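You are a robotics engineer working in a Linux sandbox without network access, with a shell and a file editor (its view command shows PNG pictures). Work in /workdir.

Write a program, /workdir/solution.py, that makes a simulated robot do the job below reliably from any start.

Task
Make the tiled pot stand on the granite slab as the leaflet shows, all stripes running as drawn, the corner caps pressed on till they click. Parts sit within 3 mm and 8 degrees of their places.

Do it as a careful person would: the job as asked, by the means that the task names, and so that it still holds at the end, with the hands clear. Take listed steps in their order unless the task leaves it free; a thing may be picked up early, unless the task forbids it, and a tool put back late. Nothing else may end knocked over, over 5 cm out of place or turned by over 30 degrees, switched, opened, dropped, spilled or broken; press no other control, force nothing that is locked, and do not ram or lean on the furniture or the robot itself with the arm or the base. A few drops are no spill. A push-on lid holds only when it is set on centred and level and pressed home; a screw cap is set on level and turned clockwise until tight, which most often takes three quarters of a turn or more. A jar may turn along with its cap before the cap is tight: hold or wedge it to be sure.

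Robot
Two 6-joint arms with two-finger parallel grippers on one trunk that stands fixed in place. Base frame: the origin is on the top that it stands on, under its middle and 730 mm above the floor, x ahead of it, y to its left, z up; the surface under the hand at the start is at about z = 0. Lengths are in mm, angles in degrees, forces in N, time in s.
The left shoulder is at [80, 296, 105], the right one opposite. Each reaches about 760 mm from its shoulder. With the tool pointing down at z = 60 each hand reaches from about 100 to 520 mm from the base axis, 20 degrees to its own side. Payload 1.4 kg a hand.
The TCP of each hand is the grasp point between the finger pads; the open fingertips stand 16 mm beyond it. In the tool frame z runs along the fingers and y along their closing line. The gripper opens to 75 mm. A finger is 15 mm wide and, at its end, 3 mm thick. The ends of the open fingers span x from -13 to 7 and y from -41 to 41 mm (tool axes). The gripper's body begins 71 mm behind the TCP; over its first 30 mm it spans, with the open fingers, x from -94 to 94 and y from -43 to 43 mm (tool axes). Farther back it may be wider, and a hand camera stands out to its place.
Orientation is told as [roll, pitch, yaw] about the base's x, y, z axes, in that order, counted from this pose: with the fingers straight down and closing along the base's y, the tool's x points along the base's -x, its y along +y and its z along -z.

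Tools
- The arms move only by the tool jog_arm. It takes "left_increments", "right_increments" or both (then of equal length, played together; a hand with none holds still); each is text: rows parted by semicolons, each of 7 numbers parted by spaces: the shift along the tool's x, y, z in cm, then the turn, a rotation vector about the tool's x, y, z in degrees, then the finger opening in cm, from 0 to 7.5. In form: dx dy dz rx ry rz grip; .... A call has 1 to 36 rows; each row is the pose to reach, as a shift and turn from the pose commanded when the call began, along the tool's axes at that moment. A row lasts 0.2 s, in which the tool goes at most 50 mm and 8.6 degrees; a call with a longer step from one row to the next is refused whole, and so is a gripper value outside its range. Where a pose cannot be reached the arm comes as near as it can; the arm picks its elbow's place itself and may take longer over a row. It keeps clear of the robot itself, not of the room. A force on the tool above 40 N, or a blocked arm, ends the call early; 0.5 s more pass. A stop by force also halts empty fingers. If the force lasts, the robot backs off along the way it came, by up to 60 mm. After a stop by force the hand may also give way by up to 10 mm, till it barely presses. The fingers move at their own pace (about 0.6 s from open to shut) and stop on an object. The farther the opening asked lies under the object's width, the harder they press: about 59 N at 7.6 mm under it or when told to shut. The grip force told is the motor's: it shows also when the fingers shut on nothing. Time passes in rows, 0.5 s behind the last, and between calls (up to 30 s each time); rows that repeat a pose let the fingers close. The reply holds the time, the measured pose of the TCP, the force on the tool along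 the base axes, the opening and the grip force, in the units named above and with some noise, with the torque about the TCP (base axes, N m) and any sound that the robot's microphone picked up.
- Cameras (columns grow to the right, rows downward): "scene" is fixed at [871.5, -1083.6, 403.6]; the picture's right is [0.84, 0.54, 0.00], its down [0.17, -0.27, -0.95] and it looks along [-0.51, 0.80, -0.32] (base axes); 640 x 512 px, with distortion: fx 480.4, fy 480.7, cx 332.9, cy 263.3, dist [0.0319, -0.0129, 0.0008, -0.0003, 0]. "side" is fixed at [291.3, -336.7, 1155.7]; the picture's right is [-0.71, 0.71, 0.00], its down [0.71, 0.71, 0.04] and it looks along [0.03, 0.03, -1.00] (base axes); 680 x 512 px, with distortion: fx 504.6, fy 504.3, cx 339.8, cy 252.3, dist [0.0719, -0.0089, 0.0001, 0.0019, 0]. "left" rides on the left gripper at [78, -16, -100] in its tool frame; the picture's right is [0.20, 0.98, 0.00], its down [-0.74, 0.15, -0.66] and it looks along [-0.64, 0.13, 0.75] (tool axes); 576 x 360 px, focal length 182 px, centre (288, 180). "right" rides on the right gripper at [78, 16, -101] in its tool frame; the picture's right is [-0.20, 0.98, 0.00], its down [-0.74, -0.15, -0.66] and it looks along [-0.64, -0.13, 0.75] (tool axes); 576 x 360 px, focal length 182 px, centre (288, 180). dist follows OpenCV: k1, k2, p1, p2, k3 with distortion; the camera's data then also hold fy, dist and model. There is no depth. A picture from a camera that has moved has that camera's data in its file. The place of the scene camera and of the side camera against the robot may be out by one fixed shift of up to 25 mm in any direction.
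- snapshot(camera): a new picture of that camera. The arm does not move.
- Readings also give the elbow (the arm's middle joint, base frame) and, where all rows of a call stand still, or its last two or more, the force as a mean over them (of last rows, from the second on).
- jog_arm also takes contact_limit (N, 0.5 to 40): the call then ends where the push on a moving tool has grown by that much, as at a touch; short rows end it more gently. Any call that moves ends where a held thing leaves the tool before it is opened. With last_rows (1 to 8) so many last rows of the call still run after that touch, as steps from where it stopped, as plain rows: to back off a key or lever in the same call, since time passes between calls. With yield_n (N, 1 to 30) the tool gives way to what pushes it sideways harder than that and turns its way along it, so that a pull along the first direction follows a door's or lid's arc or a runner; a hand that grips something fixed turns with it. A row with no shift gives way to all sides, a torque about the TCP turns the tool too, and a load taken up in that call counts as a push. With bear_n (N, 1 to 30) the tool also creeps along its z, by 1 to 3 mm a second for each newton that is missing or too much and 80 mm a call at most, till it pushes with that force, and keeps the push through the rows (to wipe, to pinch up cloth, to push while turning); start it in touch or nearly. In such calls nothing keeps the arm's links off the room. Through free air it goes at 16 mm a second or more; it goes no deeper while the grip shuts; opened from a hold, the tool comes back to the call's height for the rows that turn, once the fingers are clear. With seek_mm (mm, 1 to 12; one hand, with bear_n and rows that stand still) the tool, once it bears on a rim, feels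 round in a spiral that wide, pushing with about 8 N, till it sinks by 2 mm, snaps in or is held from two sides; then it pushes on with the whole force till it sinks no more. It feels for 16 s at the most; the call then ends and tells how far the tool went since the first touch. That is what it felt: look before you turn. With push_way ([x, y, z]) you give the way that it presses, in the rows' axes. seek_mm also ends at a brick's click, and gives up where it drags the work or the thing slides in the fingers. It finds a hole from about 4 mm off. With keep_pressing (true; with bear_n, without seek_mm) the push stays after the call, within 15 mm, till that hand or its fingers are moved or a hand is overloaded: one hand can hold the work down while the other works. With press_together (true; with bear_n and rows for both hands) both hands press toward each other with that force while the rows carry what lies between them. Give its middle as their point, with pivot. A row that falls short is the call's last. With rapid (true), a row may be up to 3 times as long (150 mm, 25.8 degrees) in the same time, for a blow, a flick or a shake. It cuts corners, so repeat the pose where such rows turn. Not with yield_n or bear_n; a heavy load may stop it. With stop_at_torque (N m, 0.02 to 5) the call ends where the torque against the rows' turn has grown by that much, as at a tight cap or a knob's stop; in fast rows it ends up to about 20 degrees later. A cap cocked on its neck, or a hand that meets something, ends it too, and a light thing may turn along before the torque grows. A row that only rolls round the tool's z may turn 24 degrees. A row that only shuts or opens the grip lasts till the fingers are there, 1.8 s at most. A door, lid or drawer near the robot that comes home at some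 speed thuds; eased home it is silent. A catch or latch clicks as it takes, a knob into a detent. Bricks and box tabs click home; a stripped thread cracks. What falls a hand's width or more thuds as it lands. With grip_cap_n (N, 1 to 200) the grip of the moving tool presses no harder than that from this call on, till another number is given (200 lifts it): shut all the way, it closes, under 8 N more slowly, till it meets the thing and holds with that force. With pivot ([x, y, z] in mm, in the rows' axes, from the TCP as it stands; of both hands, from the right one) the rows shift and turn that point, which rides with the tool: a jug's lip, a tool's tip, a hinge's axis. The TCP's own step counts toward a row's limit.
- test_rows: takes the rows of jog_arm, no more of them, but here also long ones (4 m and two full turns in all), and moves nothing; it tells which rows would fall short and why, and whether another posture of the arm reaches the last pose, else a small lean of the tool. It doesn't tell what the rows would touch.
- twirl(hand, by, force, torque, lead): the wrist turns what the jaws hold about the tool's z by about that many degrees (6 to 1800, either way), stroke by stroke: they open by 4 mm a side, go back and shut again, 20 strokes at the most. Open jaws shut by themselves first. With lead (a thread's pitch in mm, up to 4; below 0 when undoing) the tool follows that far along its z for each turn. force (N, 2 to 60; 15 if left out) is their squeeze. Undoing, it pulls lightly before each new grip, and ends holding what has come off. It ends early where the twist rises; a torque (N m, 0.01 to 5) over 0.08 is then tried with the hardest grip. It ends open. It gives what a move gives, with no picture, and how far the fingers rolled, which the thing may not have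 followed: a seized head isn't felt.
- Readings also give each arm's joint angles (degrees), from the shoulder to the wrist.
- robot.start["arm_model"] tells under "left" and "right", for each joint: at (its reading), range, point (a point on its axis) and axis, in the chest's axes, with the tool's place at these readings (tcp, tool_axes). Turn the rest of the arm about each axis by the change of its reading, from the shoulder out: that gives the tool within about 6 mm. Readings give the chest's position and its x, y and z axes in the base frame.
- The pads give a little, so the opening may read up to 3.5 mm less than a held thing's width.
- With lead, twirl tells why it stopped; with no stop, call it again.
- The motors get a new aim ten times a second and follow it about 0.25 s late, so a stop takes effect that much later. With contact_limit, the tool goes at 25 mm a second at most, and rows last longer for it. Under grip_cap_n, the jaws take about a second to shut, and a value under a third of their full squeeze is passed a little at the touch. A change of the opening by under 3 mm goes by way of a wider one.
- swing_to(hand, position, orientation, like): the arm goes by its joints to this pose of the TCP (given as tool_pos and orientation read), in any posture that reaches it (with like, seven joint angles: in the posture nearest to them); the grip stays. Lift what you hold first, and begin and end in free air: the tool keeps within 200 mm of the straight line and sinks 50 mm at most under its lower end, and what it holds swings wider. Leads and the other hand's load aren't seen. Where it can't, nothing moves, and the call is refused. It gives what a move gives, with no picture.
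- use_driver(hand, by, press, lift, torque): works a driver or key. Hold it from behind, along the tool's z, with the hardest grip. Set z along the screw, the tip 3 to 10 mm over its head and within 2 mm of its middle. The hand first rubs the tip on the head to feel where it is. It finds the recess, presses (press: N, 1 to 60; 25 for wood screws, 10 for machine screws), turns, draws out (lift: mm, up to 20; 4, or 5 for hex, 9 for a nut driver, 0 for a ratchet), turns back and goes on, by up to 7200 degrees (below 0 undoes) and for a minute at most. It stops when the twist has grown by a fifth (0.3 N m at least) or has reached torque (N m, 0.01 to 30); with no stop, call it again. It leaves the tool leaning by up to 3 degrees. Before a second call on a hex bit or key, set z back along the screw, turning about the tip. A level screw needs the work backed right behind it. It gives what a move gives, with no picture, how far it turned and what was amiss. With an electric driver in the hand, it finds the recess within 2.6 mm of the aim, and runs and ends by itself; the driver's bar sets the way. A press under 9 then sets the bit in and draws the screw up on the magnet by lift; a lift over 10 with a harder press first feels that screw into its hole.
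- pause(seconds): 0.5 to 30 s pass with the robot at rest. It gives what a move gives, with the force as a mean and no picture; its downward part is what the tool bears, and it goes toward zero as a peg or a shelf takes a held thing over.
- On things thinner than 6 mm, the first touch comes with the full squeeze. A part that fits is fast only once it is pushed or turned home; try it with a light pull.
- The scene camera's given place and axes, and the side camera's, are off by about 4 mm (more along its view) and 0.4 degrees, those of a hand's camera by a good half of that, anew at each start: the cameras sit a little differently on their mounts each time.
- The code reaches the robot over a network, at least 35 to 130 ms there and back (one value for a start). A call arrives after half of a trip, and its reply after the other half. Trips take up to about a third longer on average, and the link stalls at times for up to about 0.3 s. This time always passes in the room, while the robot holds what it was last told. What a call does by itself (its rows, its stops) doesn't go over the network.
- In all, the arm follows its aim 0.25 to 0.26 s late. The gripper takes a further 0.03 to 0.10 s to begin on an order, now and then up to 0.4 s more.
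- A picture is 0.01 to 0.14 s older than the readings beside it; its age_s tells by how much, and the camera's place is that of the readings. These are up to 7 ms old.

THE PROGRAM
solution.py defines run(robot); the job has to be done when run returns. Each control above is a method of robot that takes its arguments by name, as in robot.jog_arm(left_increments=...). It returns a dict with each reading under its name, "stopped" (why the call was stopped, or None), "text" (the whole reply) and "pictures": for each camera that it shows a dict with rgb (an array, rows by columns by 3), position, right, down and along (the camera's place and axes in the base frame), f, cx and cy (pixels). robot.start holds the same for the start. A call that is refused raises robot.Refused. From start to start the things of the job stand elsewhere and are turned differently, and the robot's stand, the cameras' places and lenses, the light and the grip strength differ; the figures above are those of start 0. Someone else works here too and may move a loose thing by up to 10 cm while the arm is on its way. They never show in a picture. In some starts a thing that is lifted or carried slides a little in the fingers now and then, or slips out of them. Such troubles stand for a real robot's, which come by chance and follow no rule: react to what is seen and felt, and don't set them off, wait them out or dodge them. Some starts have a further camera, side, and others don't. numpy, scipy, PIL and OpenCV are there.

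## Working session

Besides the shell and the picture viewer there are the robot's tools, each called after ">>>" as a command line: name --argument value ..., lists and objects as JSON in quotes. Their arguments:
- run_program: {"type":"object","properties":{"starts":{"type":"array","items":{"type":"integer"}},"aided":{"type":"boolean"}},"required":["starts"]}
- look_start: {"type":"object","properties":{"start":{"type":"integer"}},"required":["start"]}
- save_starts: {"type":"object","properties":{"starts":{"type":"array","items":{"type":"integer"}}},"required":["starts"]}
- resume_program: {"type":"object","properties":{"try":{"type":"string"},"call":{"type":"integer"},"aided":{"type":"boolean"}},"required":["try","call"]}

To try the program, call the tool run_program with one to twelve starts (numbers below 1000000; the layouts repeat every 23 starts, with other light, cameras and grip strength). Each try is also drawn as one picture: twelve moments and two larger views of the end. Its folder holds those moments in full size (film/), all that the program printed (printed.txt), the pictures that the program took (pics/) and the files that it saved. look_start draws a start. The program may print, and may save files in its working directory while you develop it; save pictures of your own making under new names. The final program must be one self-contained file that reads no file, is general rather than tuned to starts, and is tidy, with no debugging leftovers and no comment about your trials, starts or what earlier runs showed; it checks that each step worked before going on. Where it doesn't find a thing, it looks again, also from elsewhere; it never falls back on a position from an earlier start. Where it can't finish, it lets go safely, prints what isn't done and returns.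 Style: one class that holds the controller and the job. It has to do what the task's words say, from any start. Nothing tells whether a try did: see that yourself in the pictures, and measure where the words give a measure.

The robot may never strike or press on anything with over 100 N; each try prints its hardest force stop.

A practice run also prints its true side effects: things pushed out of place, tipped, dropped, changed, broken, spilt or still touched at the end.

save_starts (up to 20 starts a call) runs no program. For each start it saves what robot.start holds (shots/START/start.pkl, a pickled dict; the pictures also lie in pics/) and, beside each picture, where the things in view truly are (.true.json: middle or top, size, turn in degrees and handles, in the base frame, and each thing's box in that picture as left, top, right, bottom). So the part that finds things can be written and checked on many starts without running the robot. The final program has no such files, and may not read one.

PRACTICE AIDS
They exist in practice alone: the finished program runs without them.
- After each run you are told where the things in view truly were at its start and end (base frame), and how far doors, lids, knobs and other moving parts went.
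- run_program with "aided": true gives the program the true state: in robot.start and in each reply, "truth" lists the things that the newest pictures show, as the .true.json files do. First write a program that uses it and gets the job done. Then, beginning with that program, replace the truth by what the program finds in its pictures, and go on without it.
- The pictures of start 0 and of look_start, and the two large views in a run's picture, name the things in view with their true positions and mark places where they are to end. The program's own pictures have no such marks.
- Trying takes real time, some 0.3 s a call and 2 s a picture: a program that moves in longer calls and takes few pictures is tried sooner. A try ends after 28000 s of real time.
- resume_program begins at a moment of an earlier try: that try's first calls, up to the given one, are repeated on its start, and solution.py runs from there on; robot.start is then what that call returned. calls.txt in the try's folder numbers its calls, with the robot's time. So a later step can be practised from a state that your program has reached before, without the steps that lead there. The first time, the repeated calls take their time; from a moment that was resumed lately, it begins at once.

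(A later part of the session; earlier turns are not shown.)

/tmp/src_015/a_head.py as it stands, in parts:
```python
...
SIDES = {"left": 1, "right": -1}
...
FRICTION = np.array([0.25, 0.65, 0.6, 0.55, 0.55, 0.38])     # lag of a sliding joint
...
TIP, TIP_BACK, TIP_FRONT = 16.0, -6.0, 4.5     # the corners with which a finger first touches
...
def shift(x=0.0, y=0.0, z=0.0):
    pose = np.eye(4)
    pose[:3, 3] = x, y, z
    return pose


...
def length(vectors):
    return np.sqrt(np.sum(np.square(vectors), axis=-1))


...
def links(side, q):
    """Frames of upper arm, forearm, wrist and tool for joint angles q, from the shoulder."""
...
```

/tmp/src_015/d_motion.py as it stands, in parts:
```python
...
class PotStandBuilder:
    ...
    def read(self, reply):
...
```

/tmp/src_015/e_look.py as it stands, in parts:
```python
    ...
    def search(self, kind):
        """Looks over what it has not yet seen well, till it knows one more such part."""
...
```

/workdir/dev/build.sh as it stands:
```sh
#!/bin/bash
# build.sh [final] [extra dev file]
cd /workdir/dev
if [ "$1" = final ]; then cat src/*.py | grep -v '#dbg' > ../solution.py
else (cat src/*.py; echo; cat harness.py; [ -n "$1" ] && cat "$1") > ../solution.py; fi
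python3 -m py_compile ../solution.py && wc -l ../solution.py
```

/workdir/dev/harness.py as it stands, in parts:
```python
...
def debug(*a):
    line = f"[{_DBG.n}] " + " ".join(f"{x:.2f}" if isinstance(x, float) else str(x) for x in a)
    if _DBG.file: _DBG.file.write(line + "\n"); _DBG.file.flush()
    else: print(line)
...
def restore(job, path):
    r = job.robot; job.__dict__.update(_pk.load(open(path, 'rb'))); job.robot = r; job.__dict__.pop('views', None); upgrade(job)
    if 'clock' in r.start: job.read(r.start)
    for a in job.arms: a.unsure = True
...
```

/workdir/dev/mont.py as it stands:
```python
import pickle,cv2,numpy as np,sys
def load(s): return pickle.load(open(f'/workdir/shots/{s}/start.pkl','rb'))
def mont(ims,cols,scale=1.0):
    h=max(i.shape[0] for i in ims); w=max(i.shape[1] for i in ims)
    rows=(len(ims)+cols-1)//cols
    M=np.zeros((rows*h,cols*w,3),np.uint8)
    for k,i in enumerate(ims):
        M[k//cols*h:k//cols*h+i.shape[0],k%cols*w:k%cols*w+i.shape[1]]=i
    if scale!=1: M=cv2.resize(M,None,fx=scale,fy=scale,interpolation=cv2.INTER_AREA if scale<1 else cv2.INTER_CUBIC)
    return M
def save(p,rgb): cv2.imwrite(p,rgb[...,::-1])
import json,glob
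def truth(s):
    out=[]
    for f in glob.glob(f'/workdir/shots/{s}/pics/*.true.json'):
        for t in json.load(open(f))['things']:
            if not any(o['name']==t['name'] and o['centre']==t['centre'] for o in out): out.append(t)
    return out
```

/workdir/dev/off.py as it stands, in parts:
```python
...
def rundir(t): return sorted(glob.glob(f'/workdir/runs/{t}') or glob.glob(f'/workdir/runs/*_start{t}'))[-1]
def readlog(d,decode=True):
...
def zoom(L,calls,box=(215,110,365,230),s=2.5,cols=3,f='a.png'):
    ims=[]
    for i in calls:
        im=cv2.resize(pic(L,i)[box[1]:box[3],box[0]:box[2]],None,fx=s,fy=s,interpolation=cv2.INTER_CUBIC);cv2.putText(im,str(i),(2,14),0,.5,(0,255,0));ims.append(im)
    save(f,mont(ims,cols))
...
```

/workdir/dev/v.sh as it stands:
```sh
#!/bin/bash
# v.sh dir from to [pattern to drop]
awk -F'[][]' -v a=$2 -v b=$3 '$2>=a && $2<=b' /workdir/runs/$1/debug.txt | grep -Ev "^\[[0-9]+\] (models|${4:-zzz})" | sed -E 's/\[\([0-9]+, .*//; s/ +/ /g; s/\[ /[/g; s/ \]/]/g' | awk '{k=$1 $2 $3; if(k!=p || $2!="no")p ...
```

```bash
cd /workdir/dev; ./v.sh 015_start72 620 760 'slab \[|closed|held|descend|part |pick miss'; python3 - <<'E'
from off import *
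L=readlog(rundir('015_start72'),False)
sn=[i for i in range(636,730) if L[i][0]=='snapshot'];print(sn)
zoom(L,[638,641,655,658,670,672,675,678,707,709,712,715][:0] or [i for i in sn if i>=655][:20],box=(168,60,408,260),s=1.6,cols=5)
for i in range(671,676):
    n,k,r=L[i]
    print(i,n,{a:(b if len(str(b))<300 else str(b)[:60]+'...'+str(b)[-60:]) for a,b in k.items()},[r.get(x) for x in ('clock','right_tool_pos','right_ft_force','right_gripper_width','stopped','heard')] if 'clock' in r else '')
E
```

```text
[620] opened 56.30
[622] JUDGE grey [0.2 -1.18 -0.82 -0.45 0.17 0.01] 0.94 0.94 True
[622] choose cream right [290.82 -248.61] tilt 0.00 2.83
[634] MISS cream 0 [-3.76 1.06 32.56 0.27 -0.16 0.68] [-3.1 -0.5 -1.5]
[636] MISS cream 1 [0.42 -1.86 8.84 -0.26 0.05 -0.45] [-0.5 -0.5 -0.1]
[638] MISS cream 2 [0.29 -0.01 1.16 -0.06 -0.41 -0.31] [1. -0.9 5.4]
[639] opened 49.00
[641] JUDGE cream [0.18 -0.07 0.37 -0.51 -0.31 -0.41] 1.00 0.94 True
[641] choose cream right [348.06 -45.43] tilt 12.00 3.68
[651] MISS cream 0 [1.34 7.83 33.82 0.19 -0.32 0.92] [-0.8 0. -0.6]
[653] MISS cream 1 [-3.32 -0.71 8.58 0.16 -0.08 -0.4] [-0.1 -0.2 0.7]
[655] MISS cream 2 [0.26 0.31 2.23 0.11 0.08 -0.16] [1.4 -0.9 4.1]
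[656] opened 49.70
[658] JUDGE cream [-0.09 0.43 0.7 0.32 0.23 -0.2] 1.00 0.92 True
[658] choose cream right [109.25 -192.56] tilt 24.00 6.13
[668] MISS cream 0 [6.64 -2.05 37.38 -0.93 -2.04 0.23] [0.3 0.1 -0.9]
[670] MISS cream 1 [-2.2 2.57 10.1 0.35 -0.58 -0.26] [0.1 -0.2 -0.8]
[672] MISS cream 2 [-0.51 -0.52 2.7 -0.15 0.76 -0.19] [-0.1 0.2 3.]
[673] opened 49.10
[675] JUDGE cream [0.12 -0.43 1.43 1.19 -0.85 0.19] 1.00 0.94 True
[675] choose cream left [181.56 249.51] tilt 0.00 52.13
[685] spot [180. 60.]
[689] opened 56.30
[690] choose cream right [180.98 65.25] tilt 12.00 4.83
[703] MISS cream 0 [-1.05 -3.89 32.9 0.58 1.91 -0.05] [-1.2 -0.5 -1.2]
[706] MISS cream 1 [1.26 2.7 9.07 -0.31 2.44 -0.04] [0.3 -0.1 1.2]
[709] MISS cream 2 [1.39 -0.36 2.8 0.18 -4.6 -0.61] [2.2 0.4 8.3]
[711] opened 49.70
[714] JUDGE cream [0.27 0.02 -0.25 -0.27 0. 0.26] 0.99 0.93 True
[716] JUDGE strip [0.38 0.27 0. -0. 0.19 -0.16] 0.96 0.90 True
[716] JUDGE strip [-0.12 -0.13 0.32 0.09 -0.05 -0.04] 0.92 0.82 True
[716] JUDGE strip [7.66 4.09 -2.26 0.22 -0.08 0.51] 0.63 0.04 False
[716] judge free strip [2.16 0.08 -6.99 6.42 0.23 0.21] 0.66 0.04
[716] JUDGE strip [-2.16 0.81 -0.11 -0.19 0.06 -0.12] 0.77 0.50 True
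[716] JUDGE centre [-0.25 0.72 0.36 0.66 -0.47 -0.44] 0.84 0.91 True
[716] JUDGE grey [-0.15 -0.16 -0.24 0. -0.14 -0.39] 0.89 0.98 True
[716] JUDGE grey [0.41 0.21 0.2 -0.38 -0.12 -0.49] 0.80 0.96 True
[716] JUDGE grey [0.19 0.29 -0.34 0.51 1.8 1.3] 0.89 0.98 True
[716] JUDGE grey [0.66 -0.09 -0.22 -0.01 -1.52 -0.27] 0.97 0.96 True
[716] JUDGE cream [-0.52 0.03 0.29 0.01 -0.27 -0.37] 1.00 0.98 True
[716] JUDGE cream [-0.15 1.88 0.95 0.17 -0.27 0.2] 0.92 0.96 False
[716] judge free cream [-0.15 1.85 0.95 0.15 -0.27 0.19] 0.92 0.96
[716] JUDGE cream [-0.52 -0.31 0.52 -0.03 -0.15 -0.01] 0.98 0.97 True
[716] JUDGE cream [0.03 -0.25 0.06 0.18 -0.44 -0.39] 0.98 0.98 True
[718] JUDGE strip [6.98 3.79 -1.41 -0.02 -0.17 0.24] 0.72 0.06 False
[718] judge free strip [2.06 0.5 -5.62 -2.74 -0.89 0.61] 0.75 0.05
[718] JUDGE cream [-0.96 0.12 -0.06 0.54 0.09 -0.34] 0.96 0.97 True
[720] JUDGE strip [0.15 -1.26 1.3 -0.24 0.23 0.17] 0.73 0.00 True
[722] cpu 135.90 rss 440Traceback (most recent call last):
  File "<stdin>", line 3, in <module>
IndexError: list index out of range
```

View /workdir/dev/a.png

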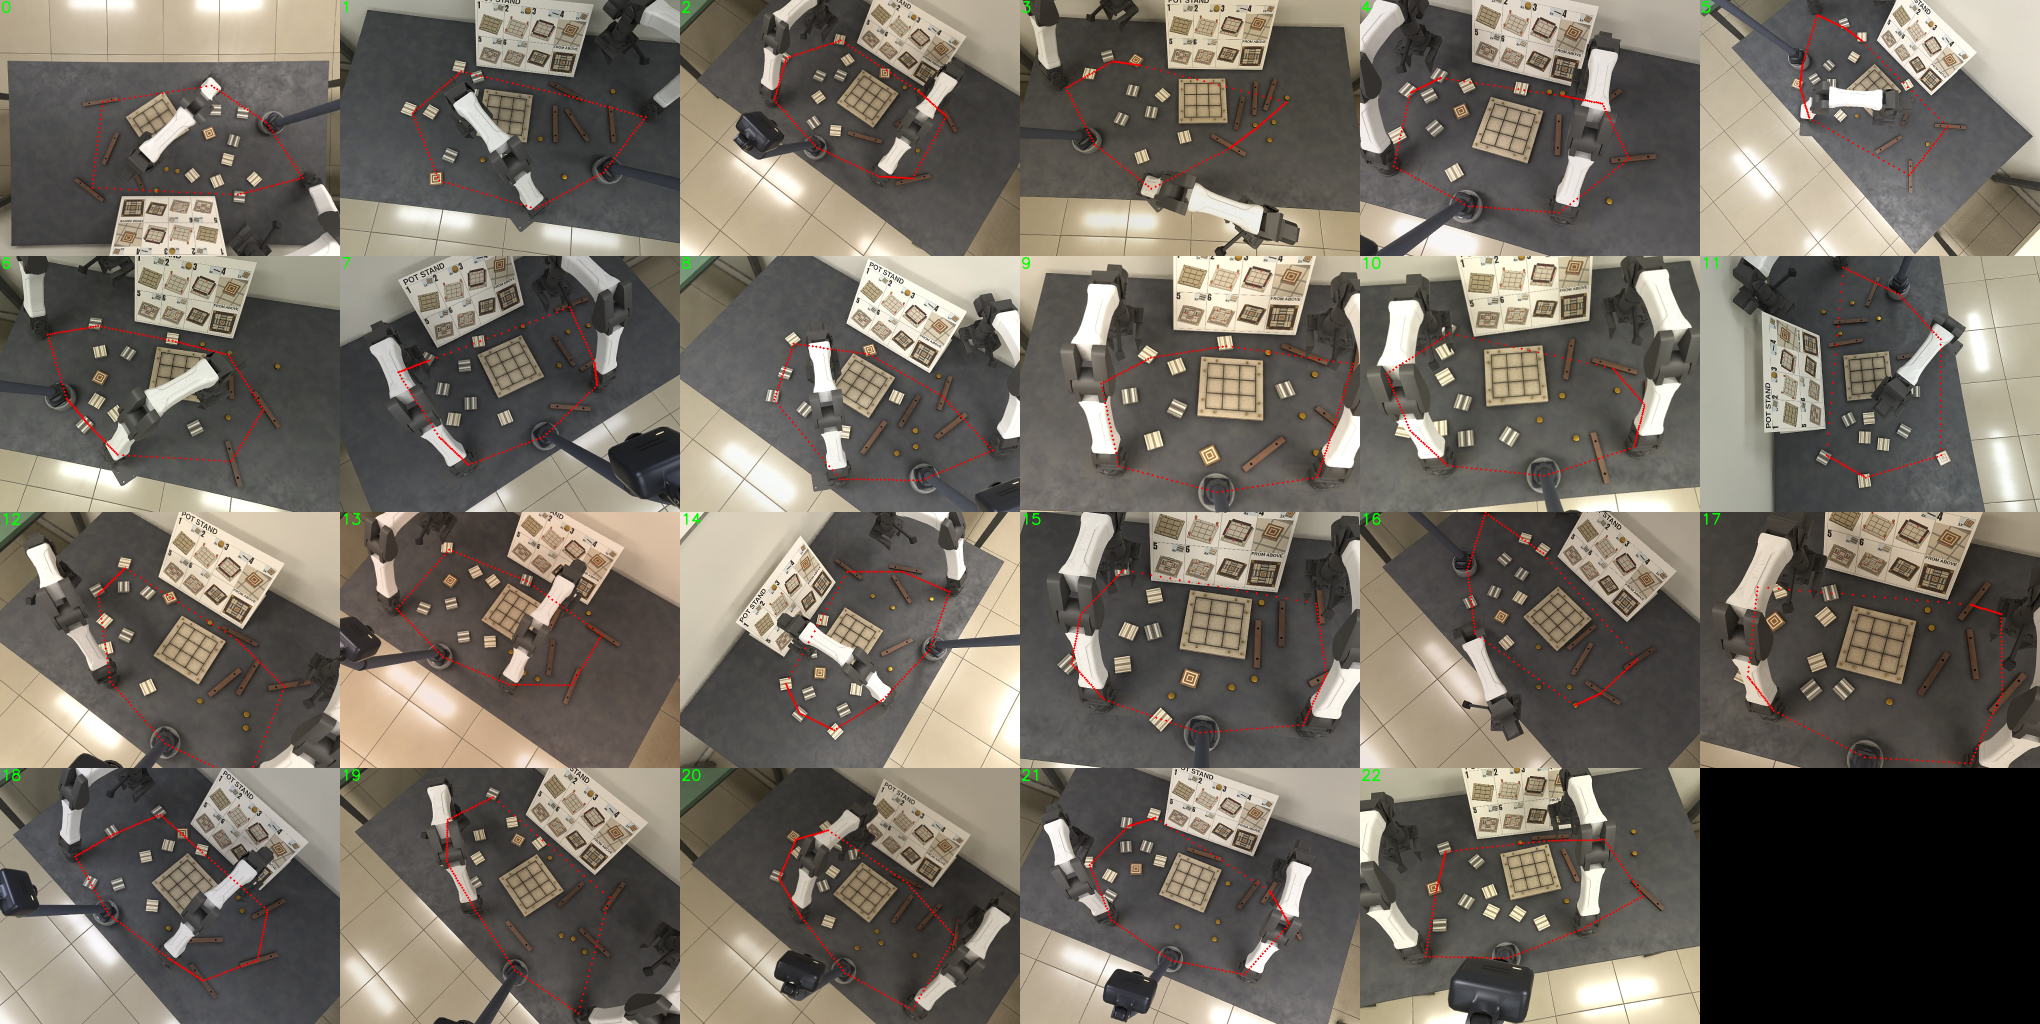

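```bash
cd /workdir/dev; python3 - <<'E'
from off import *
L=readlog(rundir('015_start72'),False)
sn=[i for i in range(636,len(L)) if L[i][0]=='snapshot'];print(sn)
zoom(L,[655,658,670,672,675,703,709,714],box=(138,30,438,280),s=1.6,cols=4)
for i in range(671,676):
    n,k,r=L[i]
    print(i,n,{a:(b if len(str(b))<300 else str(b)[:60]+'...'+str(b)[-60:]) for a,b in k.items()},[r.get(x) for x in ('clock','right_tool_pos','right_ft_force','right_gripper_width','stopped','heard')] if 'clock' in r else '')
E
```

```text
[636, 638, 641, 643, 645, 647, 651, 653, 655, 658, 660, 662, 668, 670, 672, 675, 679, 681, 683, 687, 694, 696, 698, 703, 706, 709, 714, 716, 718, 720]
671 jog_arm {'right_increments': '0.4887 -0.2058 -1.2090 0.8809 -0.5999 0.3205 4.0000;0.6009 -...2 4.0000;-0.8711 -0.1247 1.1975 0.2564 0.3067 -0.1037 4.0000'} [1386.5, [533.4, -173.2, 39.0], [-0.1, 0.2, 3.0], 47.0, None, None]
672 snapshot {'camera': 'right'} 
673 jog_arm {'right_increments': '0.3914 -0.1237 -0.9854 0.4528 -0.0723 0.1957 4.0000;0.3914 -0.1237 -0.9854 0.4528 -0.0723 0.1957 4.0000;0.3914 -0.1237 -0.9854 0.4528 -0.0723 0.1957 4.9500;0.3914 -0.1237 -0.9854 0.4528 -0.0723 0.1957 4.9500'} [1388.8, [535.8, -171.2, 46.8], [-0.4, -0.2, 0.2], 49.1, None, None]
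674 jog_arm {'right_increments': '0.3876 -0.3122 -0.6740 1.0380 0.9016 0.3185 4.9500;0.8154 -0...30 4.9500;1.5407 -0.5953 -3.0852 1.8127 1.1841 0.6537 4.9500'} [1390.6, [535.5, -171.3, 61.1], [-0.5, -0.4, -1.8], 49.1, None, None]
675 snapshot {'camera': 'right'} 
```

View /workdir/dev/a.png

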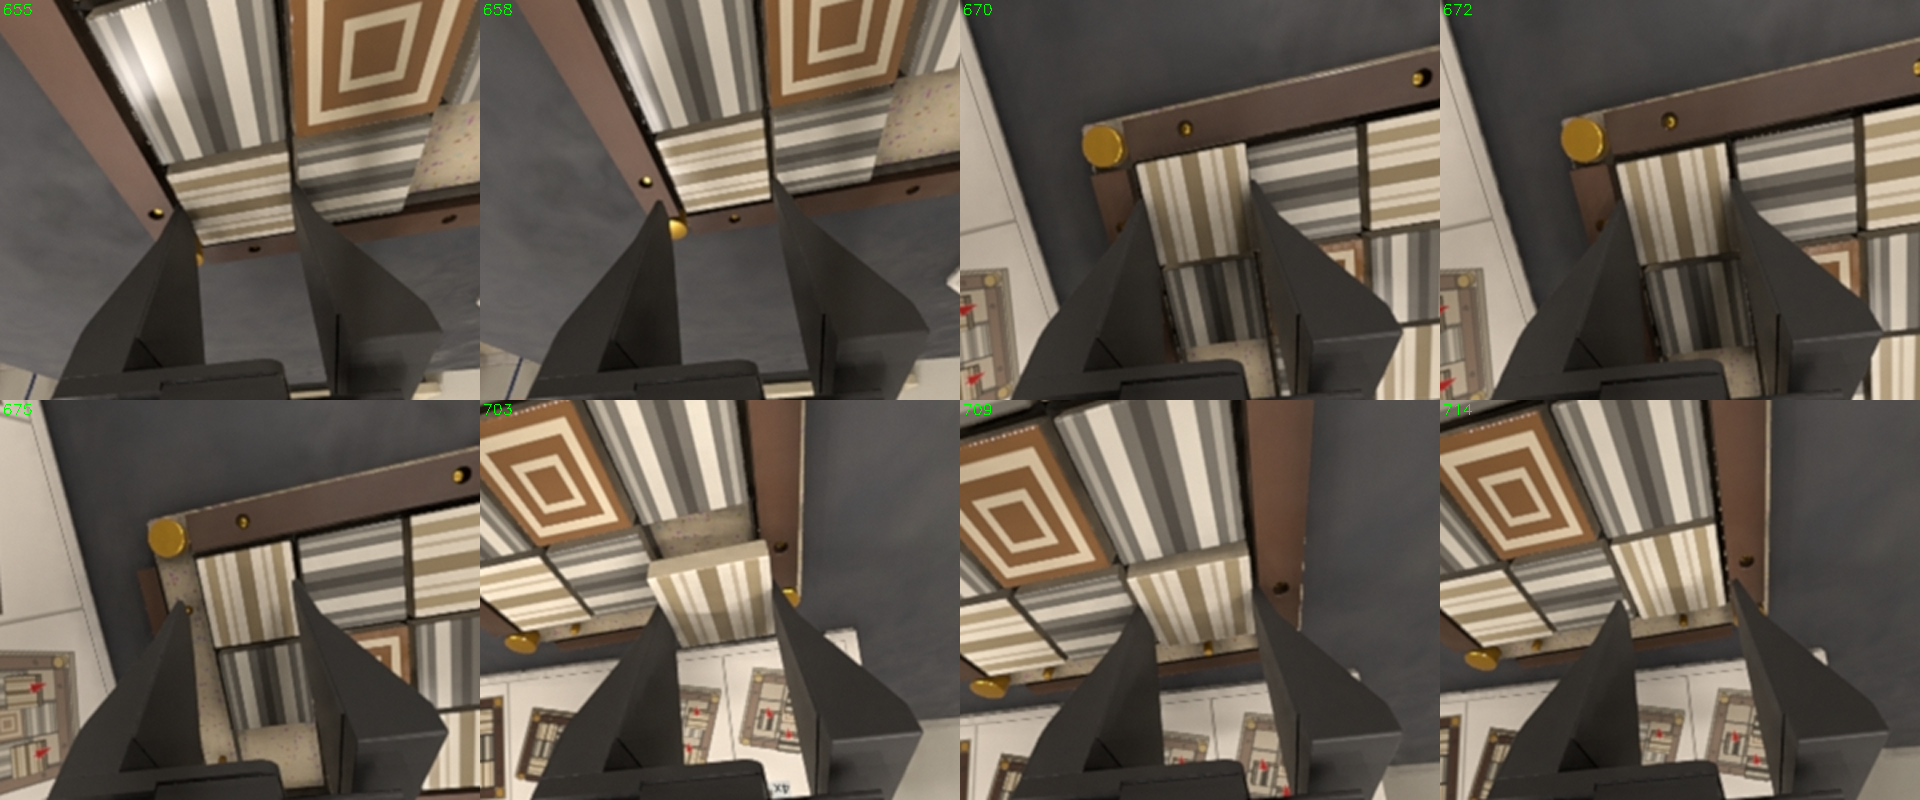

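```bash
cd /workdir/dev; ls /workdir/runs/015_start72/state_* | tr '\n' ' ' | sed 's#/workdir/runs/015_start72/##g'; sed -n '670,676p' /workdir/runs/015_start72/calls.txt | cut -c1-150; ls *.py | tr '\n' ' '; cat x_*.py 2>/dev/null | head -40
cat > t67.py <<'E'
from off import *
import re
D=pickle.load(open('lagdata.pkl','rb'));S=[]
for s in D:
    txt=open(rundir(f'015_start{s}')+'/debug.txt').read()
    lines=txt.split('\n');free=set()
    for k,l in enumerate(lines):
        m=re.match(r'\[(\d+)\] descend',l)
        if m:
            nxt=' '.join(lines[k+1:k+5])
            mm=re.search(r'pick miss \[(.*?)\]|MISS \w+ (\d) \[(.*?)\]|pressed|opened',nxt)
            if mm and (mm[1] or mm[2]=='1'): free.add((int(m[1]), 'pick' if mm[1] else 'ins', float(mm[1].split()[2]) if mm[1] else 0))
    fr={c:(w,z) for c,w,z in free}
    for name,rows in D[s].items():
        seq=[]
        for i,Q,q,tail,F,z,op in rows:
            c=i if i in fr else i+1 if i+1 in fr else None
            if c and np.abs(tail).max()>0.3: seq.append((Q,q,np.sign(tail),F,fr[c]))
        S.append((SIDES[name],seq))
def ev(rate,pull,clip=9,shared=False,gate=99):
    E=[]
    for side,seq in S:
        lag=np.array([FRICTION,FRICTION])
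        for Q,q,way,F,(w,z) in seq:
            b=(way<0).astype(int),np.arange(6);e=way*(Q-q)-lag[b]
            tip=lambda q:(links(side,q)[3]@shift(z=TIP))[:3,3]
            d=tip(q)-tip(q+way*e)
            if F[2]<3.5 and z<6:E.append(d)
            if F[2]<3.5 and length(d)<gate:
                lag[b]=np.clip(lag[b]+rate*np.clip(e,-clip,clip),-.3,1.3);lag+=pull*(FRICTION-lag)
                if shared: lag[:]=lag[b]
    E=np.array(E);xy=length(E[:,:2]);return len(E),np.round([np.median(xy),np.percentile(xy,90),np.median(abs(E[:,2])),np.percentile(abs(E[:,2]),90)],2)
for a in [(0,0),(.6,0),(.4,0),(.25,0),(.4,.1),(.6,.2),(.3,.05),(.4,.05,.3),(.25,0,.3),(.4,0,9,True),(.25,0,9,True),(.4,0,9,False,5)]: print(a,ev(*a))
E
python3 t67.py
```

```text
state_103.pk state_111.pk state_116.pk state_125.pk state_134.pk state_142.pk state_151.pk state_164.pk state_203.pk state_212.pk state_227.pk state_244.pk state_261.pk state_282.pk state_295.pk state_303.pk state_313.pk state_314.pk state_323.pk state_332.pk state_333.pk state_336.pk state_342.pk state_355.pk state_377.pk state_401.pk state_422.pk state_428.pk state_434.pk state_447.pk state_448.pk state_459.pk state_474.pk state_487.pk state_488.pk state_506.pk state_516.pk state_517.pk state_523.pk state_524.pk state_527.pk state_534.pk state_542.pk state_543.pk state_551.pk state_564.pk state_565.pk state_573.pk state_586.pk state_587.pk state_598.pk state_603.pk state_613.pk state_621.pk state_622.pk state_632.pk state_640.pk state_641.pk state_649.pk state_657.pk state_658.pk state_664.pk state_674.pk state_675.pk state_685.pk state_690.pk state_700.pk state_713.pk state_77.pk state_91.pk state_93.pk state_96.pk state_end.pk 670 1382.4 s snapshot
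671 1386.5 s jog_arm
672 1386.7 s snapshot
673 1388.8 s jog_arm
674 1390.6 s jog_arm
675 1390.7 s snapshot
676 1396.1 s jog_arm
f1.py h.py harness.py kin.py mont.py off.py shw.py sub.py t1.py t10.py t11.py t12.py t13.py t14.py t15.py t16.py t17.py t18.py t19.py t2.py t20.py t21.py t22.py t23.py t24.py t25.py t26.py t27.py t28.py t29.py t3.py t30.py t31.py t32.py t33.py t34.py t35.py t36.py t37.py t38.py t39.py t4.py t40.py t41.py t42.py t43.py t44.py t45.py t46.py t47.py t48.py t49.py t5.py t50.py t51.py t52.py t53.py t54.py t55.py t56.py t57.py t58.py t59.py t6.py t60.py t61.py t62.py t63.py t64.py t65.py t66.py t7.py t8.py t9.py tm.py v0.py x_blind.py x_guard.py x_survey.py x_swing.py def main(job):
    for arm in job.arms:
        fold = np.array([arm.q[0], -10, 105, 85, 90, arm.q[5]])
        for q in [fold] + [np.r_[35, fold[1:5], r] for r in (-105, -35, 35, 105)]:
            path = from_polar(between(to_polar(np.array([arm.command, q]))))
            job.play(arm, paced(arm.side, path, 40, 7.5))
            job.robot.snapshot(camera=arm.name)
            debug(arm.name, arm.q - q)
    job.robot.snapshot(camera='side');job.robot.snapshot(camera='scene')
def main(job):
    arm, oth = job.arms
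    job.fold(oth); job.follow(oth, between([oth.command, np.r_[-30, FOLDED[1:]]])); job.fold(arm); job.settle(arm)
    start = np.array([0, 10, 100, 70, 90, 0.])
    job.follow(arm, between([arm.command, start])); job.settle(arm)
    rng = np.random.default_rng(1); out = []
    poses = grasps('cap')[0]
    while len(out) < 330:
        r, a = rng.uniform(60, 150), rng.uniform(-1.4, 1.9)
        g = poses[rng.integers(len(poses))]
        if lean(g) < 180 - 32: continue
        tool = flat(60 + r * np.cos(a), 300 + r * np.sin(a), 0, rng.choice([0, 0, 30])) @ g
        q = joints_for(arm, tool)
        if joint_room(q) < 2: continue
        c, rad = arm_balls(arm, q); up, h = len(BALLS[0]), -len(BALLS[3])
        fold = (length(c[h:, None] - c[None, :up]) - rad[h:, None] - rad[:up]).min()
        if not -30 < fold < 30: continue
        pol = to_polar(q); mid = pol.copy(); mid[1] += 90
        path = from_polar(np.vstack([np.linspace(to_polar(arm.command), mid, 7)[1:], np.linspace(mid, pol, 31)[1:]]))
        if joint_room(path).min() < 0: continue
        steps = to_vector(inverse(links(1, arm.command)[3]) @ links(1, path)[3])
        rows = np.c_[steps[:, :3] / 10, steps[:, 3:], np.full(36, 3.8)]
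        text = ";".join(" ".join(f"{v:.4f}" for v in row) for row in rows)
        try: rep = job.robot.test_rows(left_increments=text)['text']
        except job.robot.Refused as e: rep = 'REFUSED ' + str(e)
        out.append((path, rep))
        if len(out) < 4: print(rep[:500])
        _pk.dump(out, open('guard.pk', 'wb'))
def main(job):
    views = job.survey()
    for a in job.arms: debug(a.name, a.model)
(0, 0) (442, array([2.06, 4.06, 1.03, 3.2 ]))
(0.6, 0) (442, array([1.05, 2.12, 0.99, 2.6 ]))
(0.4, 0) (442, array([1.02, 2.25, 0.9 , 2.65]))
(0.25, 0) (442, array([1.05, 2.47, 0.86, 2.67]))
(0.4, 0.1) (442, array([1.16, 2.51, 0.89, 2.68]))
(0.6, 0.2) (442, array([1.23, 2.65, 0.93, 2.69]))
(0.3, 0.05) (442, array([1.13, 2.44, 0.89, 2.65]))
(0.4, 0.05, 0.3) (442, array([1.14, 2.86, 0.88, 2.61]))
(0.25, 0, 0.3) (442, array([1.18, 3.02, 0.88, 2.68]))
(0.4, 0, 9, True) (442, array([1.24, 2.74, 1.09, 3.1 ]))
(0.25, 0, 9, True) (442, array([1.29, 2.81, 1.  , 2.94]))
(0.4, 0, 9, False, 5) (442, array([1.06, 2.25, 0.91, 2.71]))
```

```bash
cd /workdir/dev; cat > x_open.py <<'E'
def main(job):
    r = job.robot
    name = min(SIDES, key=lambda n: r.start[n + '_gripper_width'] if n + '_gripper_width' in r.start else 0)
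    def go(g, rows=2):
        t = r.pause(seconds=0.5); rep = r.jog_arm(**{name + '_increments': ';'.join([f'0 0 0 0 0 0 {g/10:.3f}'] * rows)})
        print(name, 'from', t[name + '_gripper_width'], 'ask', round(g, 2), 'got', rep[name + '_gripper_width'], 'took', round(rep['clock'] - t['clock'], 1), rep[name + '_grasp_force'])
        return rep[name + '_gripper_width']
    w = r.pause(seconds=0.5)[name + '_gripper_width']
    for d in (2.5, 2.9, 3.1, 3.3, 3.6, 8):
        go(w + d); w = go(10)
    w = go(14); go(w + 2.5); w = go(10); w = go(15); go(w + 2.5)
E
./build.sh x_open.py; sed -n '70,75p' /workdir/runs/015_start78/calls.txt
```

```text
2014 ../solution.py
70 170.3 s jog_arm
71 170.4 s snapshot
72 174.5 s jog_arm
73 174.5 s snapshot
74 176.2 s jog_arm
75 178.2 s jog_arm
```

>>> resume_program --try "015_start78" --call 72

```text
start 78: the program ran to its end; ended at 211 s after 35 calls; force stops 0; side effects: stand slab is still touched; picture: runs/016_start78/film.png
truly, at the start (base frame, mm): granite slab middle [325.0, -41.0, 12.0], turned -91.0 degrees; brown centre tile middle [105.0, 20.0, 6.0], turned -61.0 degrees; grey striped tile middle [328.0, -216.0, 6.0], turned -159.0 degrees; grey striped tile middle [280.0, 282.0, 6.0], turned 14.0 degrees; grey striped tile middle [325.0, 394.0, 6.0], turned -49.0 degrees; grey striped tile middle [246.0, 128.0, 6.0], turned 67.0 degrees; cream striped tile middle [140.0, 192.0, 6.0], turned -160.0 degrees; cream striped tile middle [430.0, 239.0, 6.0], turned -122.0 degrees; cream striped tile middle [489.0, -20.0, 6.0], turned -170.0 degrees; cream striped tile middle [392.0, 139.0, 6.0], turned 24.0 degrees; walnut edge strip middle [119.0, -141.0, 6.0], turned 130.0 degrees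; walnut edge strip middle [223.0, -367.0, 6.0], turned 49.0 degrees; walnut edge strip middle [459.0, -283.0, 6.0], turned -112.0 degrees; walnut edge strip middle [444.0, -453.0, 6.0], turned -15.0 degrees; brass corner cap middle [244.0, -263.0, 6.0], turned -132.0 degrees; brass corner cap middle [131.0, -295.0, 6.0], turned 98.0 degrees
truly, at the end (base frame, mm): granite slab middle [325.0, -42.0, 12.0], turned -91.0 degrees; brown centre tile middle [105.0, 20.0, 6.0], turned -61.0 degrees; grey striped tile middle [328.0, -216.0, 6.0], turned -159.0 degrees; grey striped tile middle [280.0, 282.0, 6.0], turned 14.0 degrees; grey striped tile middle [325.0, 394.0, 6.0], turned -49.0 degrees; grey striped tile middle [246.0, 128.0, 6.0], turned 67.0 degrees; cream striped tile middle [140.0, 192.0, 6.0], turned -160.0 degrees; cream striped tile middle [430.0, 239.0, 6.0], turned -122.0 degrees; cream striped tile middle [489.0, -20.0, 6.0], turned -170.0 degrees; cream striped tile middle [392.0, 139.0, 6.0], turned 24.0 degrees; walnut edge strip middle [119.0, -141.0, 6.0], turned 130.0 degrees; walnut edge strip middle [223.0, -367.0, 6.0], turned 49.0 degrees; walnut edge strip middle [459.0, -283.0, 6.0], turned -112.0 degrees; walnut edge strip middle [444.0, -453.0, 6.0], turned -15.0 degrees; brass corner cap middle [234.0, -130.0, 23.0], turned -173.0 degrees; brass corner cap middle [131.0, -295.0, 6.0], turned 98.0 degrees
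right from 18.0 ask 20.5 got 20.3 took 1.1 0.1
right from 20.3 ask 10 got 18.0 took 1.2 44.8
right from 18.0 ask 20.9 got 21.0 took 1.0 0.0
right from 21.0 ask 10 got 17.7 took 1.2 46.0
right from 17.7 ask 20.8 got 21.0 took 1.0 0.0
right from 21.0 ask 10 got 17.8 took 1.1 47.5
right from 17.8 ask 21.1 got 20.9 took 0.9 0.0
right from 20.9 ask 10 got 17.6 took 1.1 47.9
right from 17.6 ask 21.2 got 20.7 took 0.9 0.1
right from 20.7 ask 10 got 17.8 took 1.1 47.2
right from 17.8 ask 25.8 got 25.6 took 1.4 0.1
right from 25.6 ask 10 got 17.8 took 1.2 49.6
right from 17.8 ask 14 got 17.9 took 1.0 35.0
right from 17.9 ask 20.4 got 20.1 took 1.0 0.4
right from 20.1 ask 10 got 18.0 took 1.1 43.6
right from 18.0 ask 15 got 17.8 took 0.9 24.4
right from 17.8 ask 20.3 got 19.9 took 1.4 0.1
```

```bash
cd /workdir/dev; cat > x_rel.py <<'E'
EXTRA = 0.4
def main(job):
    restore(job, '/workdir/runs/015_start72/state_664.pk') if _os.path.exists('/workdir/runs/015_start72/state_664.pk') else print('no state')
    r = job.robot; rep = r.pause(seconds=0.5); show = lambda rep: print(rep['clock'], rep['right_tool_pos'], rep['right_gripper_width'], rep['right_grasp_force'], rep['right_ft_force'])
    show(rep)
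    row = '0.3914 -0.1237 -0.9854 0.4528 -0.0723 0.1957 '
    show(r.jog_arm(right_increments=row + '4.0;' + row + '4.0'))
    show(r.jog_arm(right_increments=';'.join([f'0 0 0 0 0 0 {4.8 + EXTRA / 10}'] * 2)))
    r.snapshot(camera='right')
    g = 4.8 + EXTRA / 10
    show(r.jog_arm(right_increments=';'.join(f'{0.5*k*0.45} 0 {-k*0.45} 0 0 0 {g}' for k in range(1, 8))))
    r.snapshot(camera='right')
E
./build.sh x_rel.py
```

```text
2015 ../solution.py
```

>>> resume_program --try "015_start72" --call 671

```text
start 72: the program ran to its end; ended at 1401 s after 6 calls; force stops 2, the hardest at 40 N; side effects: none; picture: runs/017_start72/film.png
truly, at the start (base frame, mm): granite slab middle [465.0, -181.0, 12.0], turned -132.0 degrees; brown centre tile middle [379.0, 165.0, 6.0], turned 15.0 degrees; grey striped tile middle [274.0, 58.0, 6.0], turned 35.0 degrees; grey striped tile middle [269.0, -72.0, 6.0], turned 37.0 degrees; grey striped tile middle [157.0, -12.0, 6.0], turned 25.0 degrees; grey striped tile middle [298.0, 268.0, 6.0], turned -23.0 degrees; cream striped tile middle [355.0, -46.0, 6.0], turned -87.0 degrees; cream striped tile middle [185.0, 249.0, 6.0], turned 39.0 degrees; cream striped tile middle [119.0, -194.0, 6.0], turned 68.0 degrees; cream striped tile middle [300.0, -249.0, 6.0], turned -118.0 degrees; walnut edge strip middle [408.0, -394.0, 6.0], turned -73.0 degrees; walnut edge strip middle [542.0, -327.0, 6.0], turned 33.0 degrees; walnut edge strip middle [640.0, -324.0, 6.0], turned 41.0 degrees; walnut edge strip middle [700.0, -357.0, 6.0], turned -153.0 degrees; brass corner cap middle [551.0, -409.0, 6.0], turned 22.0 degrees; brass corner cap middle [741.0, -416.0, 6.0], turned -165.0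 degrees
truly, at the end (base frame, mm): granite slab middle [466.0, -181.0, 12.0], turned -132.0 degrees; brown centre tile middle [466.0, -181.0, 22.0], turned 48.0 degrees; grey striped tile middle [500.0, -142.0, 22.0], turned -42.0 degrees; grey striped tile middle [432.0, -219.0, 22.0], turned -42.0 degrees; grey striped tile middle [504.0, -216.0, 22.0], turned -132.0 degrees; grey striped tile middle [429.0, -219.0, 33.0], turned -42.0 degrees; cream striped tile middle [470.0, -254.0, 22.0], turned -132.0 degrees; cream striped tile middle [185.0, 249.0, 6.0], turned 39.0 degrees; cream striped tile middle [539.0, -177.0, 22.0], turned 138.0 degrees; cream striped tile middle [392.0, -185.0, 22.0], turned 138.0 degrees; walnut edge strip middle [406.0, -247.0, 22.0], turned -42.0 degrees; walnut edge strip middle [533.0, -240.0, 22.0], turned 48.0 degrees; walnut edge strip middle [594.0, -357.0, 6.0], turned 46.0 degrees; walnut edge strip middle [700.0, -358.0, 6.0], turned -149.0 degrees; brass corner cap middle [361.0, -274.0, 9.0], turned -31.0 degrees; brass corner cap middle [741.0, -416.0, 6.0], turned -165.0 degrees
1396.4 [534.6, -173.4, 38.9] 47.1 53.2 [-0.3, 1.0, 2.9]
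1397.4 [534.5, -173.4, 39.5] 47.1 53.4 [-0.1, 0.1, 0.8]
1398.9 [534.3, -173.6, 40.6] 48.1 0.1 [-0.2, -0.3, 0.4]
1401.0 [531.8, -177.4, 63.3] 48.1 0.1 [-1.6, -0.5, -0.7]
```

```bash
cd /workdir/dev; sed -i 's/^EXTRA = .*/EXTRA = 1.5/; /restore/d' x_rel.py; ./build.sh x_rel.py
```

```text
2014 ../solution.py
```

>>> resume_program --try "015_start72" --call 671

```text
start 72: the program ran to its end; ended at 1401 s after 6 calls; force stops 0; side effects: none; picture: runs/018_start72/film.png
truly, at the start (base frame, mm): granite slab middle [465.0, -181.0, 12.0], turned -132.0 degrees; brown centre tile middle [379.0, 165.0, 6.0], turned 15.0 degrees; grey striped tile middle [274.0, 58.0, 6.0], turned 35.0 degrees; grey striped tile middle [269.0, -72.0, 6.0], turned 37.0 degrees; grey striped tile middle [157.0, -12.0, 6.0], turned 25.0 degrees; grey striped tile middle [298.0, 268.0, 6.0], turned -23.0 degrees; cream striped tile middle [355.0, -46.0, 6.0], turned -87.0 degrees; cream striped tile middle [185.0, 249.0, 6.0], turned 39.0 degrees; cream striped tile middle [119.0, -194.0, 6.0], turned 68.0 degrees; cream striped tile middle [300.0, -249.0, 6.0], turned -118.0 degrees; walnut edge strip middle [408.0, -394.0, 6.0], turned -73.0 degrees; walnut edge strip middle [542.0, -327.0, 6.0], turned 33.0 degrees; walnut edge strip middle [640.0, -324.0, 6.0], turned 41.0 degrees; walnut edge strip middle [700.0, -357.0, 6.0], turned -153.0 degrees; brass corner cap middle [551.0, -409.0, 6.0], turned 22.0 degrees; brass corner cap middle [741.0, -416.0, 6.0], turned -165.0 degrees
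truly, at the end (base frame, mm): granite slab middle [466.0, -181.0, 12.0], turned -132.0 degrees; brown centre tile middle [466.0, -181.0, 22.0], turned 48.0 degrees; grey striped tile middle [500.0, -142.0, 22.0], turned -42.0 degrees; grey striped tile middle [432.0, -219.0, 22.0], turned -42.0 degrees; grey striped tile middle [504.0, -216.0, 22.0], turned -132.0 degrees; grey striped tile middle [429.0, -219.0, 33.0], turned -42.0 degrees; cream striped tile middle [470.0, -254.0, 22.0], turned -132.0 degrees; cream striped tile middle [185.0, 249.0, 6.0], turned 39.0 degrees; cream striped tile middle [539.0, -177.0, 22.0], turned 138.0 degrees; cream striped tile middle [392.0, -185.0, 22.0], turned 138.0 degrees; walnut edge strip middle [406.0, -247.0, 22.0], turned -42.0 degrees; walnut edge strip middle [533.0, -240.0, 22.0], turned 48.0 degrees; walnut edge strip middle [594.0, -357.0, 6.0], turned 46.0 degrees; walnut edge strip middle [700.0, -358.0, 6.0], turned -149.0 degrees; brass corner cap middle [361.0, -274.0, 9.0], turned -31.0 degrees; brass corner cap middle [741.0, -416.0, 6.0], turned -165.0 degrees
1396.3 [534.6, -173.4, 39.0] 47.1 53.2 [-0.3, 1.0, 2.9]
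1397.3 [534.5, -173.5, 39.6] 47.1 53.4 [-0.1, 0.2, 0.6]
1398.9 [534.6, -173.3, 40.7] 49.1 0.1 [-0.3, -0.3, 0.4]
1401.0 [531.2, -176.7, 63.0] 49.1 0.1 [-1.0, -0.1, -0.7]
```

```bash
cd /workdir/dev; cat > x_rel.py <<'E'
G = 4.95
def main(job):
    r = job.robot; show = lambda rep: print(rep['clock'], rep['right_tool_pos'], rep['right_gripper_width'], rep['right_grasp_force'], rep['right_ft_force'])
    show(r.start)
    row = '0.3914 -0.1237 -0.9854 0.4528 -0.0723 0.1957 '
    show(r.jog_arm(right_increments=f'{row}4.0;{row}4.0;{row}{G};{row}{G}'))
    for g in (4.0, 4.84, 4.0, 4.95, 4.0, 5.04):
        show(r.jog_arm(right_increments=f'0 0 0 0 0 0 {g};0 0 0 0 0 0 {g}'))
    r.snapshot(camera='right')
E
./build.sh x_rel.py
```

```text
2012 ../solution.py
```

>>> resume_program --try "015_start72" --call 671

```text
start 72: the program ran to its end; ended at 1404 s after 8 calls; force stops 0; side effects: none; picture: runs/019_start72/film.png
truly, at the start (base frame, mm): granite slab middle [465.0, -181.0, 12.0], turned -132.0 degrees; brown centre tile middle [379.0, 165.0, 6.0], turned 15.0 degrees; grey striped tile middle [274.0, 58.0, 6.0], turned 35.0 degrees; grey striped tile middle [269.0, -72.0, 6.0], turned 37.0 degrees; grey striped tile middle [157.0, -12.0, 6.0], turned 25.0 degrees; grey striped tile middle [298.0, 268.0, 6.0], turned -23.0 degrees; cream striped tile middle [355.0, -46.0, 6.0], turned -87.0 degrees; cream striped tile middle [185.0, 249.0, 6.0], turned 39.0 degrees; cream striped tile middle [119.0, -194.0, 6.0], turned 68.0 degrees; cream striped tile middle [300.0, -249.0, 6.0], turned -118.0 degrees; walnut edge strip middle [408.0, -394.0, 6.0], turned -73.0 degrees; walnut edge strip middle [542.0, -327.0, 6.0],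 turned 33.0 degrees; walnut edge strip middle [640.0, -324.0, 6.0], turned 41.0 degrees; walnut edge strip middle [700.0, -357.0, 6.0], turned -153.0 degrees; brass corner cap middle [551.0, -409.0, 6.0], turned 22.0 degrees; brass corner cap middle [741.0, -416.0, 6.0], turned -165.0 degrees
truly, at the end (base frame, mm): granite slab middle [466.0, -181.0, 12.0], turned -132.0 degrees; brown centre tile middle [466.0, -181.0, 22.0], turned 48.0 degrees; grey striped tile middle [501.0, -142.0, 22.0], turned -42.0 degrees; grey striped tile middle [432.0, -219.0, 22.0], turned -42.0 degrees; grey striped tile middle [504.0, -216.0, 22.0], turned -132.0 degrees; grey striped tile middle [429.0, -219.0, 33.0], turned -42.0 degrees; cream striped tile middle [470.0, -254.0, 22.0], turned -132.0 degrees; cream striped tile middle [185.0, 249.0, 6.0], turned 39.0 degrees; cream striped tile middle [540.0, -176.0, 22.0], turned 138.0 degrees; cream striped tile middle [392.0, -185.0, 22.0], turned 138.0 degrees; walnut edge strip middle [406.0, -247.0, 22.0], turned -42.0 degrees; walnut edge strip middle [533.0, -240.0, 22.0], turned 48.0 degrees; walnut edge strip middle [594.0, -357.0, 6.0], turned 46.0 degrees; walnut edge strip middle [700.0, -358.0, 6.0], turned -149.0 degrees; brass corner cap middle [361.0, -274.0, 9.0], turned -31.0 degrees; brass corner cap middle [741.0, -416.0, 6.0], turned -165.0 degrees
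1395.2 [534.6, -173.4, 38.9] 47.1 53.0 [0.5, -0.1, 2.4]
1397.2 [534.1, -173.7, 39.7] 49.4 0.1 [1.2, 1.0, -0.2]
1398.3 [533.9, -173.3, 39.9] 47.0 53.1 [2.0, 0.2, 0.8]
1399.9 [534.4, -173.3, 41.2] 48.7 1.0 [-0.2, 0.0, 1.2]
1401.1 [533.9, -173.2, 41.0] 46.8 53.3 [0.1, -0.6, 1.0]
1402.0 [534.1, -172.9, 42.1] 50.1 0.0 [-0.1, 1.1, 0.5]
1403.2 [533.6, -173.3, 41.9] 46.7 53.2 [1.0, 0.8, 1.6]
1404.2 [534.2, -172.6, 41.0] 50.9 0.1 [1.2, 0.4, 0.1]
```

```bash
cd /workdir/dev; cat > t68.py <<'E'
from off import *
import re
for d in sorted(glob.glob('/workdir/runs/01[25]_*')):
    L=readlog(d,False);row=[];prev=None
    for i,(n,k,r) in enumerate(L):
        if isinstance(r,str) or 'clock' not in r or n=='snapshot': continue
        if n=='jog_arm':
            key=[x for x in k if 'increments' in x][0];nm=key.split('_')[0]
            g=[float(x.split()[-1]) for x in k[key].split(';')]
            if len(g)==4 and g[0]==4.0 and 4.8<g[-1]<5.2:
                row.append(f"{prev[nm+'_gripper_width']}>{r[nm+'_gripper_width']} t{r['clock']-prev['clock']:.1f} dz{r[nm+'_tool_pos'][2]-prev[nm+'_tool_pos'][2]:.1f}")
        prev=r
    if row: print(d[-11:],' | '.join(row))
E
python3 t68.py
```

```text
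012_start47 46.6>49.9 t1.8 dz1.2 | 46.8>50.0 t1.8 dz2.4 | 46.9>49.8 t1.8 dz2.5
012_start52 47.0>49.0 t2.2 dz4.8 | 46.9>49.2 t2.4 dz1.9 | 46.8>48.9 t2.3 dz3.1 | 47.0>49.6 t1.8 dz2.3 | 46.9>49.7 t1.9 dz1.6
012_start55 46.8>49.6 t1.6 dz3.6 | 46.8>49.7 t1.7 dz5.3 | 46.7>49.9 t1.7 dz6.5
012_start56 47.0>50.0 t2.1 dz2.1 | 47.2>49.4 t2.2 dz3.9 | 47.3>49.5 t2.2 dz3.7 | 46.6>49.9 t1.7 dz1.0 | 46.6>49.4 t1.7 dz4.4
012_start65 47.1>49.2 t2.1 dz2.3 | 47.1>48.9 t2.2 dz3.5 | 47.0>49.3 t2.2 dz1.7 | 46.7>49.4 t1.6 dz6.7 | 46.9>49.7 t1.6 dz1.9
012_start66 47.0>49.7 t2.2 dz2.6 | 46.8>49.4 t1.7 dz3.5 | 46.9>49.9 t1.8 dz5.3 | 46.8>49.6 t2.3 dz3.2
015_start70 46.9>49.9 t1.7 dz2.3 | 47.0>49.6 t1.7 dz2.4 | 47.1>49.8 t1.7 dz1.9 | 46.9>49.9 t1.7 dz3.3
015_start71 46.8>49.9 t1.7 dz2.9 | 47.1>49.3 t2.3 dz3.7 | 46.7>49.7 t1.7 dz3.1 | 46.9>49.8 t1.8 dz5.0
015_start72 47.1>49.0 t2.2 dz4.8 | 46.8>49.7 t1.7 dz4.0 | 47.0>49.1 t2.3 dz7.8 | 47.0>49.7 t2.2 dz9.4
015_start73 47.3>49.5 t2.2 dz2.6 | 46.9>49.7 t1.7 dz5.4 | 46.9>50.1 t1.8 dz2.4 | 46.9>50.0 t1.7 dz2.5
015_start77 47.0>49.6 t2.2 dz1.6 | 46.6>49.9 t2.3 dz3.2 | 47.1>49.1 t2.2 dz3.1 | 46.9>50.1 t1.7 dz4.1
015_start81 46.6>49.8 t2.3 dz0.4 | 46.9>49.4 t2.3 dz3.9 | 46.9>49.9 t2.3 dz2.1 | 46.7>49.8 t2.3 dz3.0
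015_start85 46.8>49.4 t2.1 dz2.2 | 47.1>49.4 t1.6 dz2.4 | 47.0>49.4 t2.1 dz4.1 | 46.7>49.8 t1.6 dz3.1 | 47.0>49.8 t1.6 dz3.2
```

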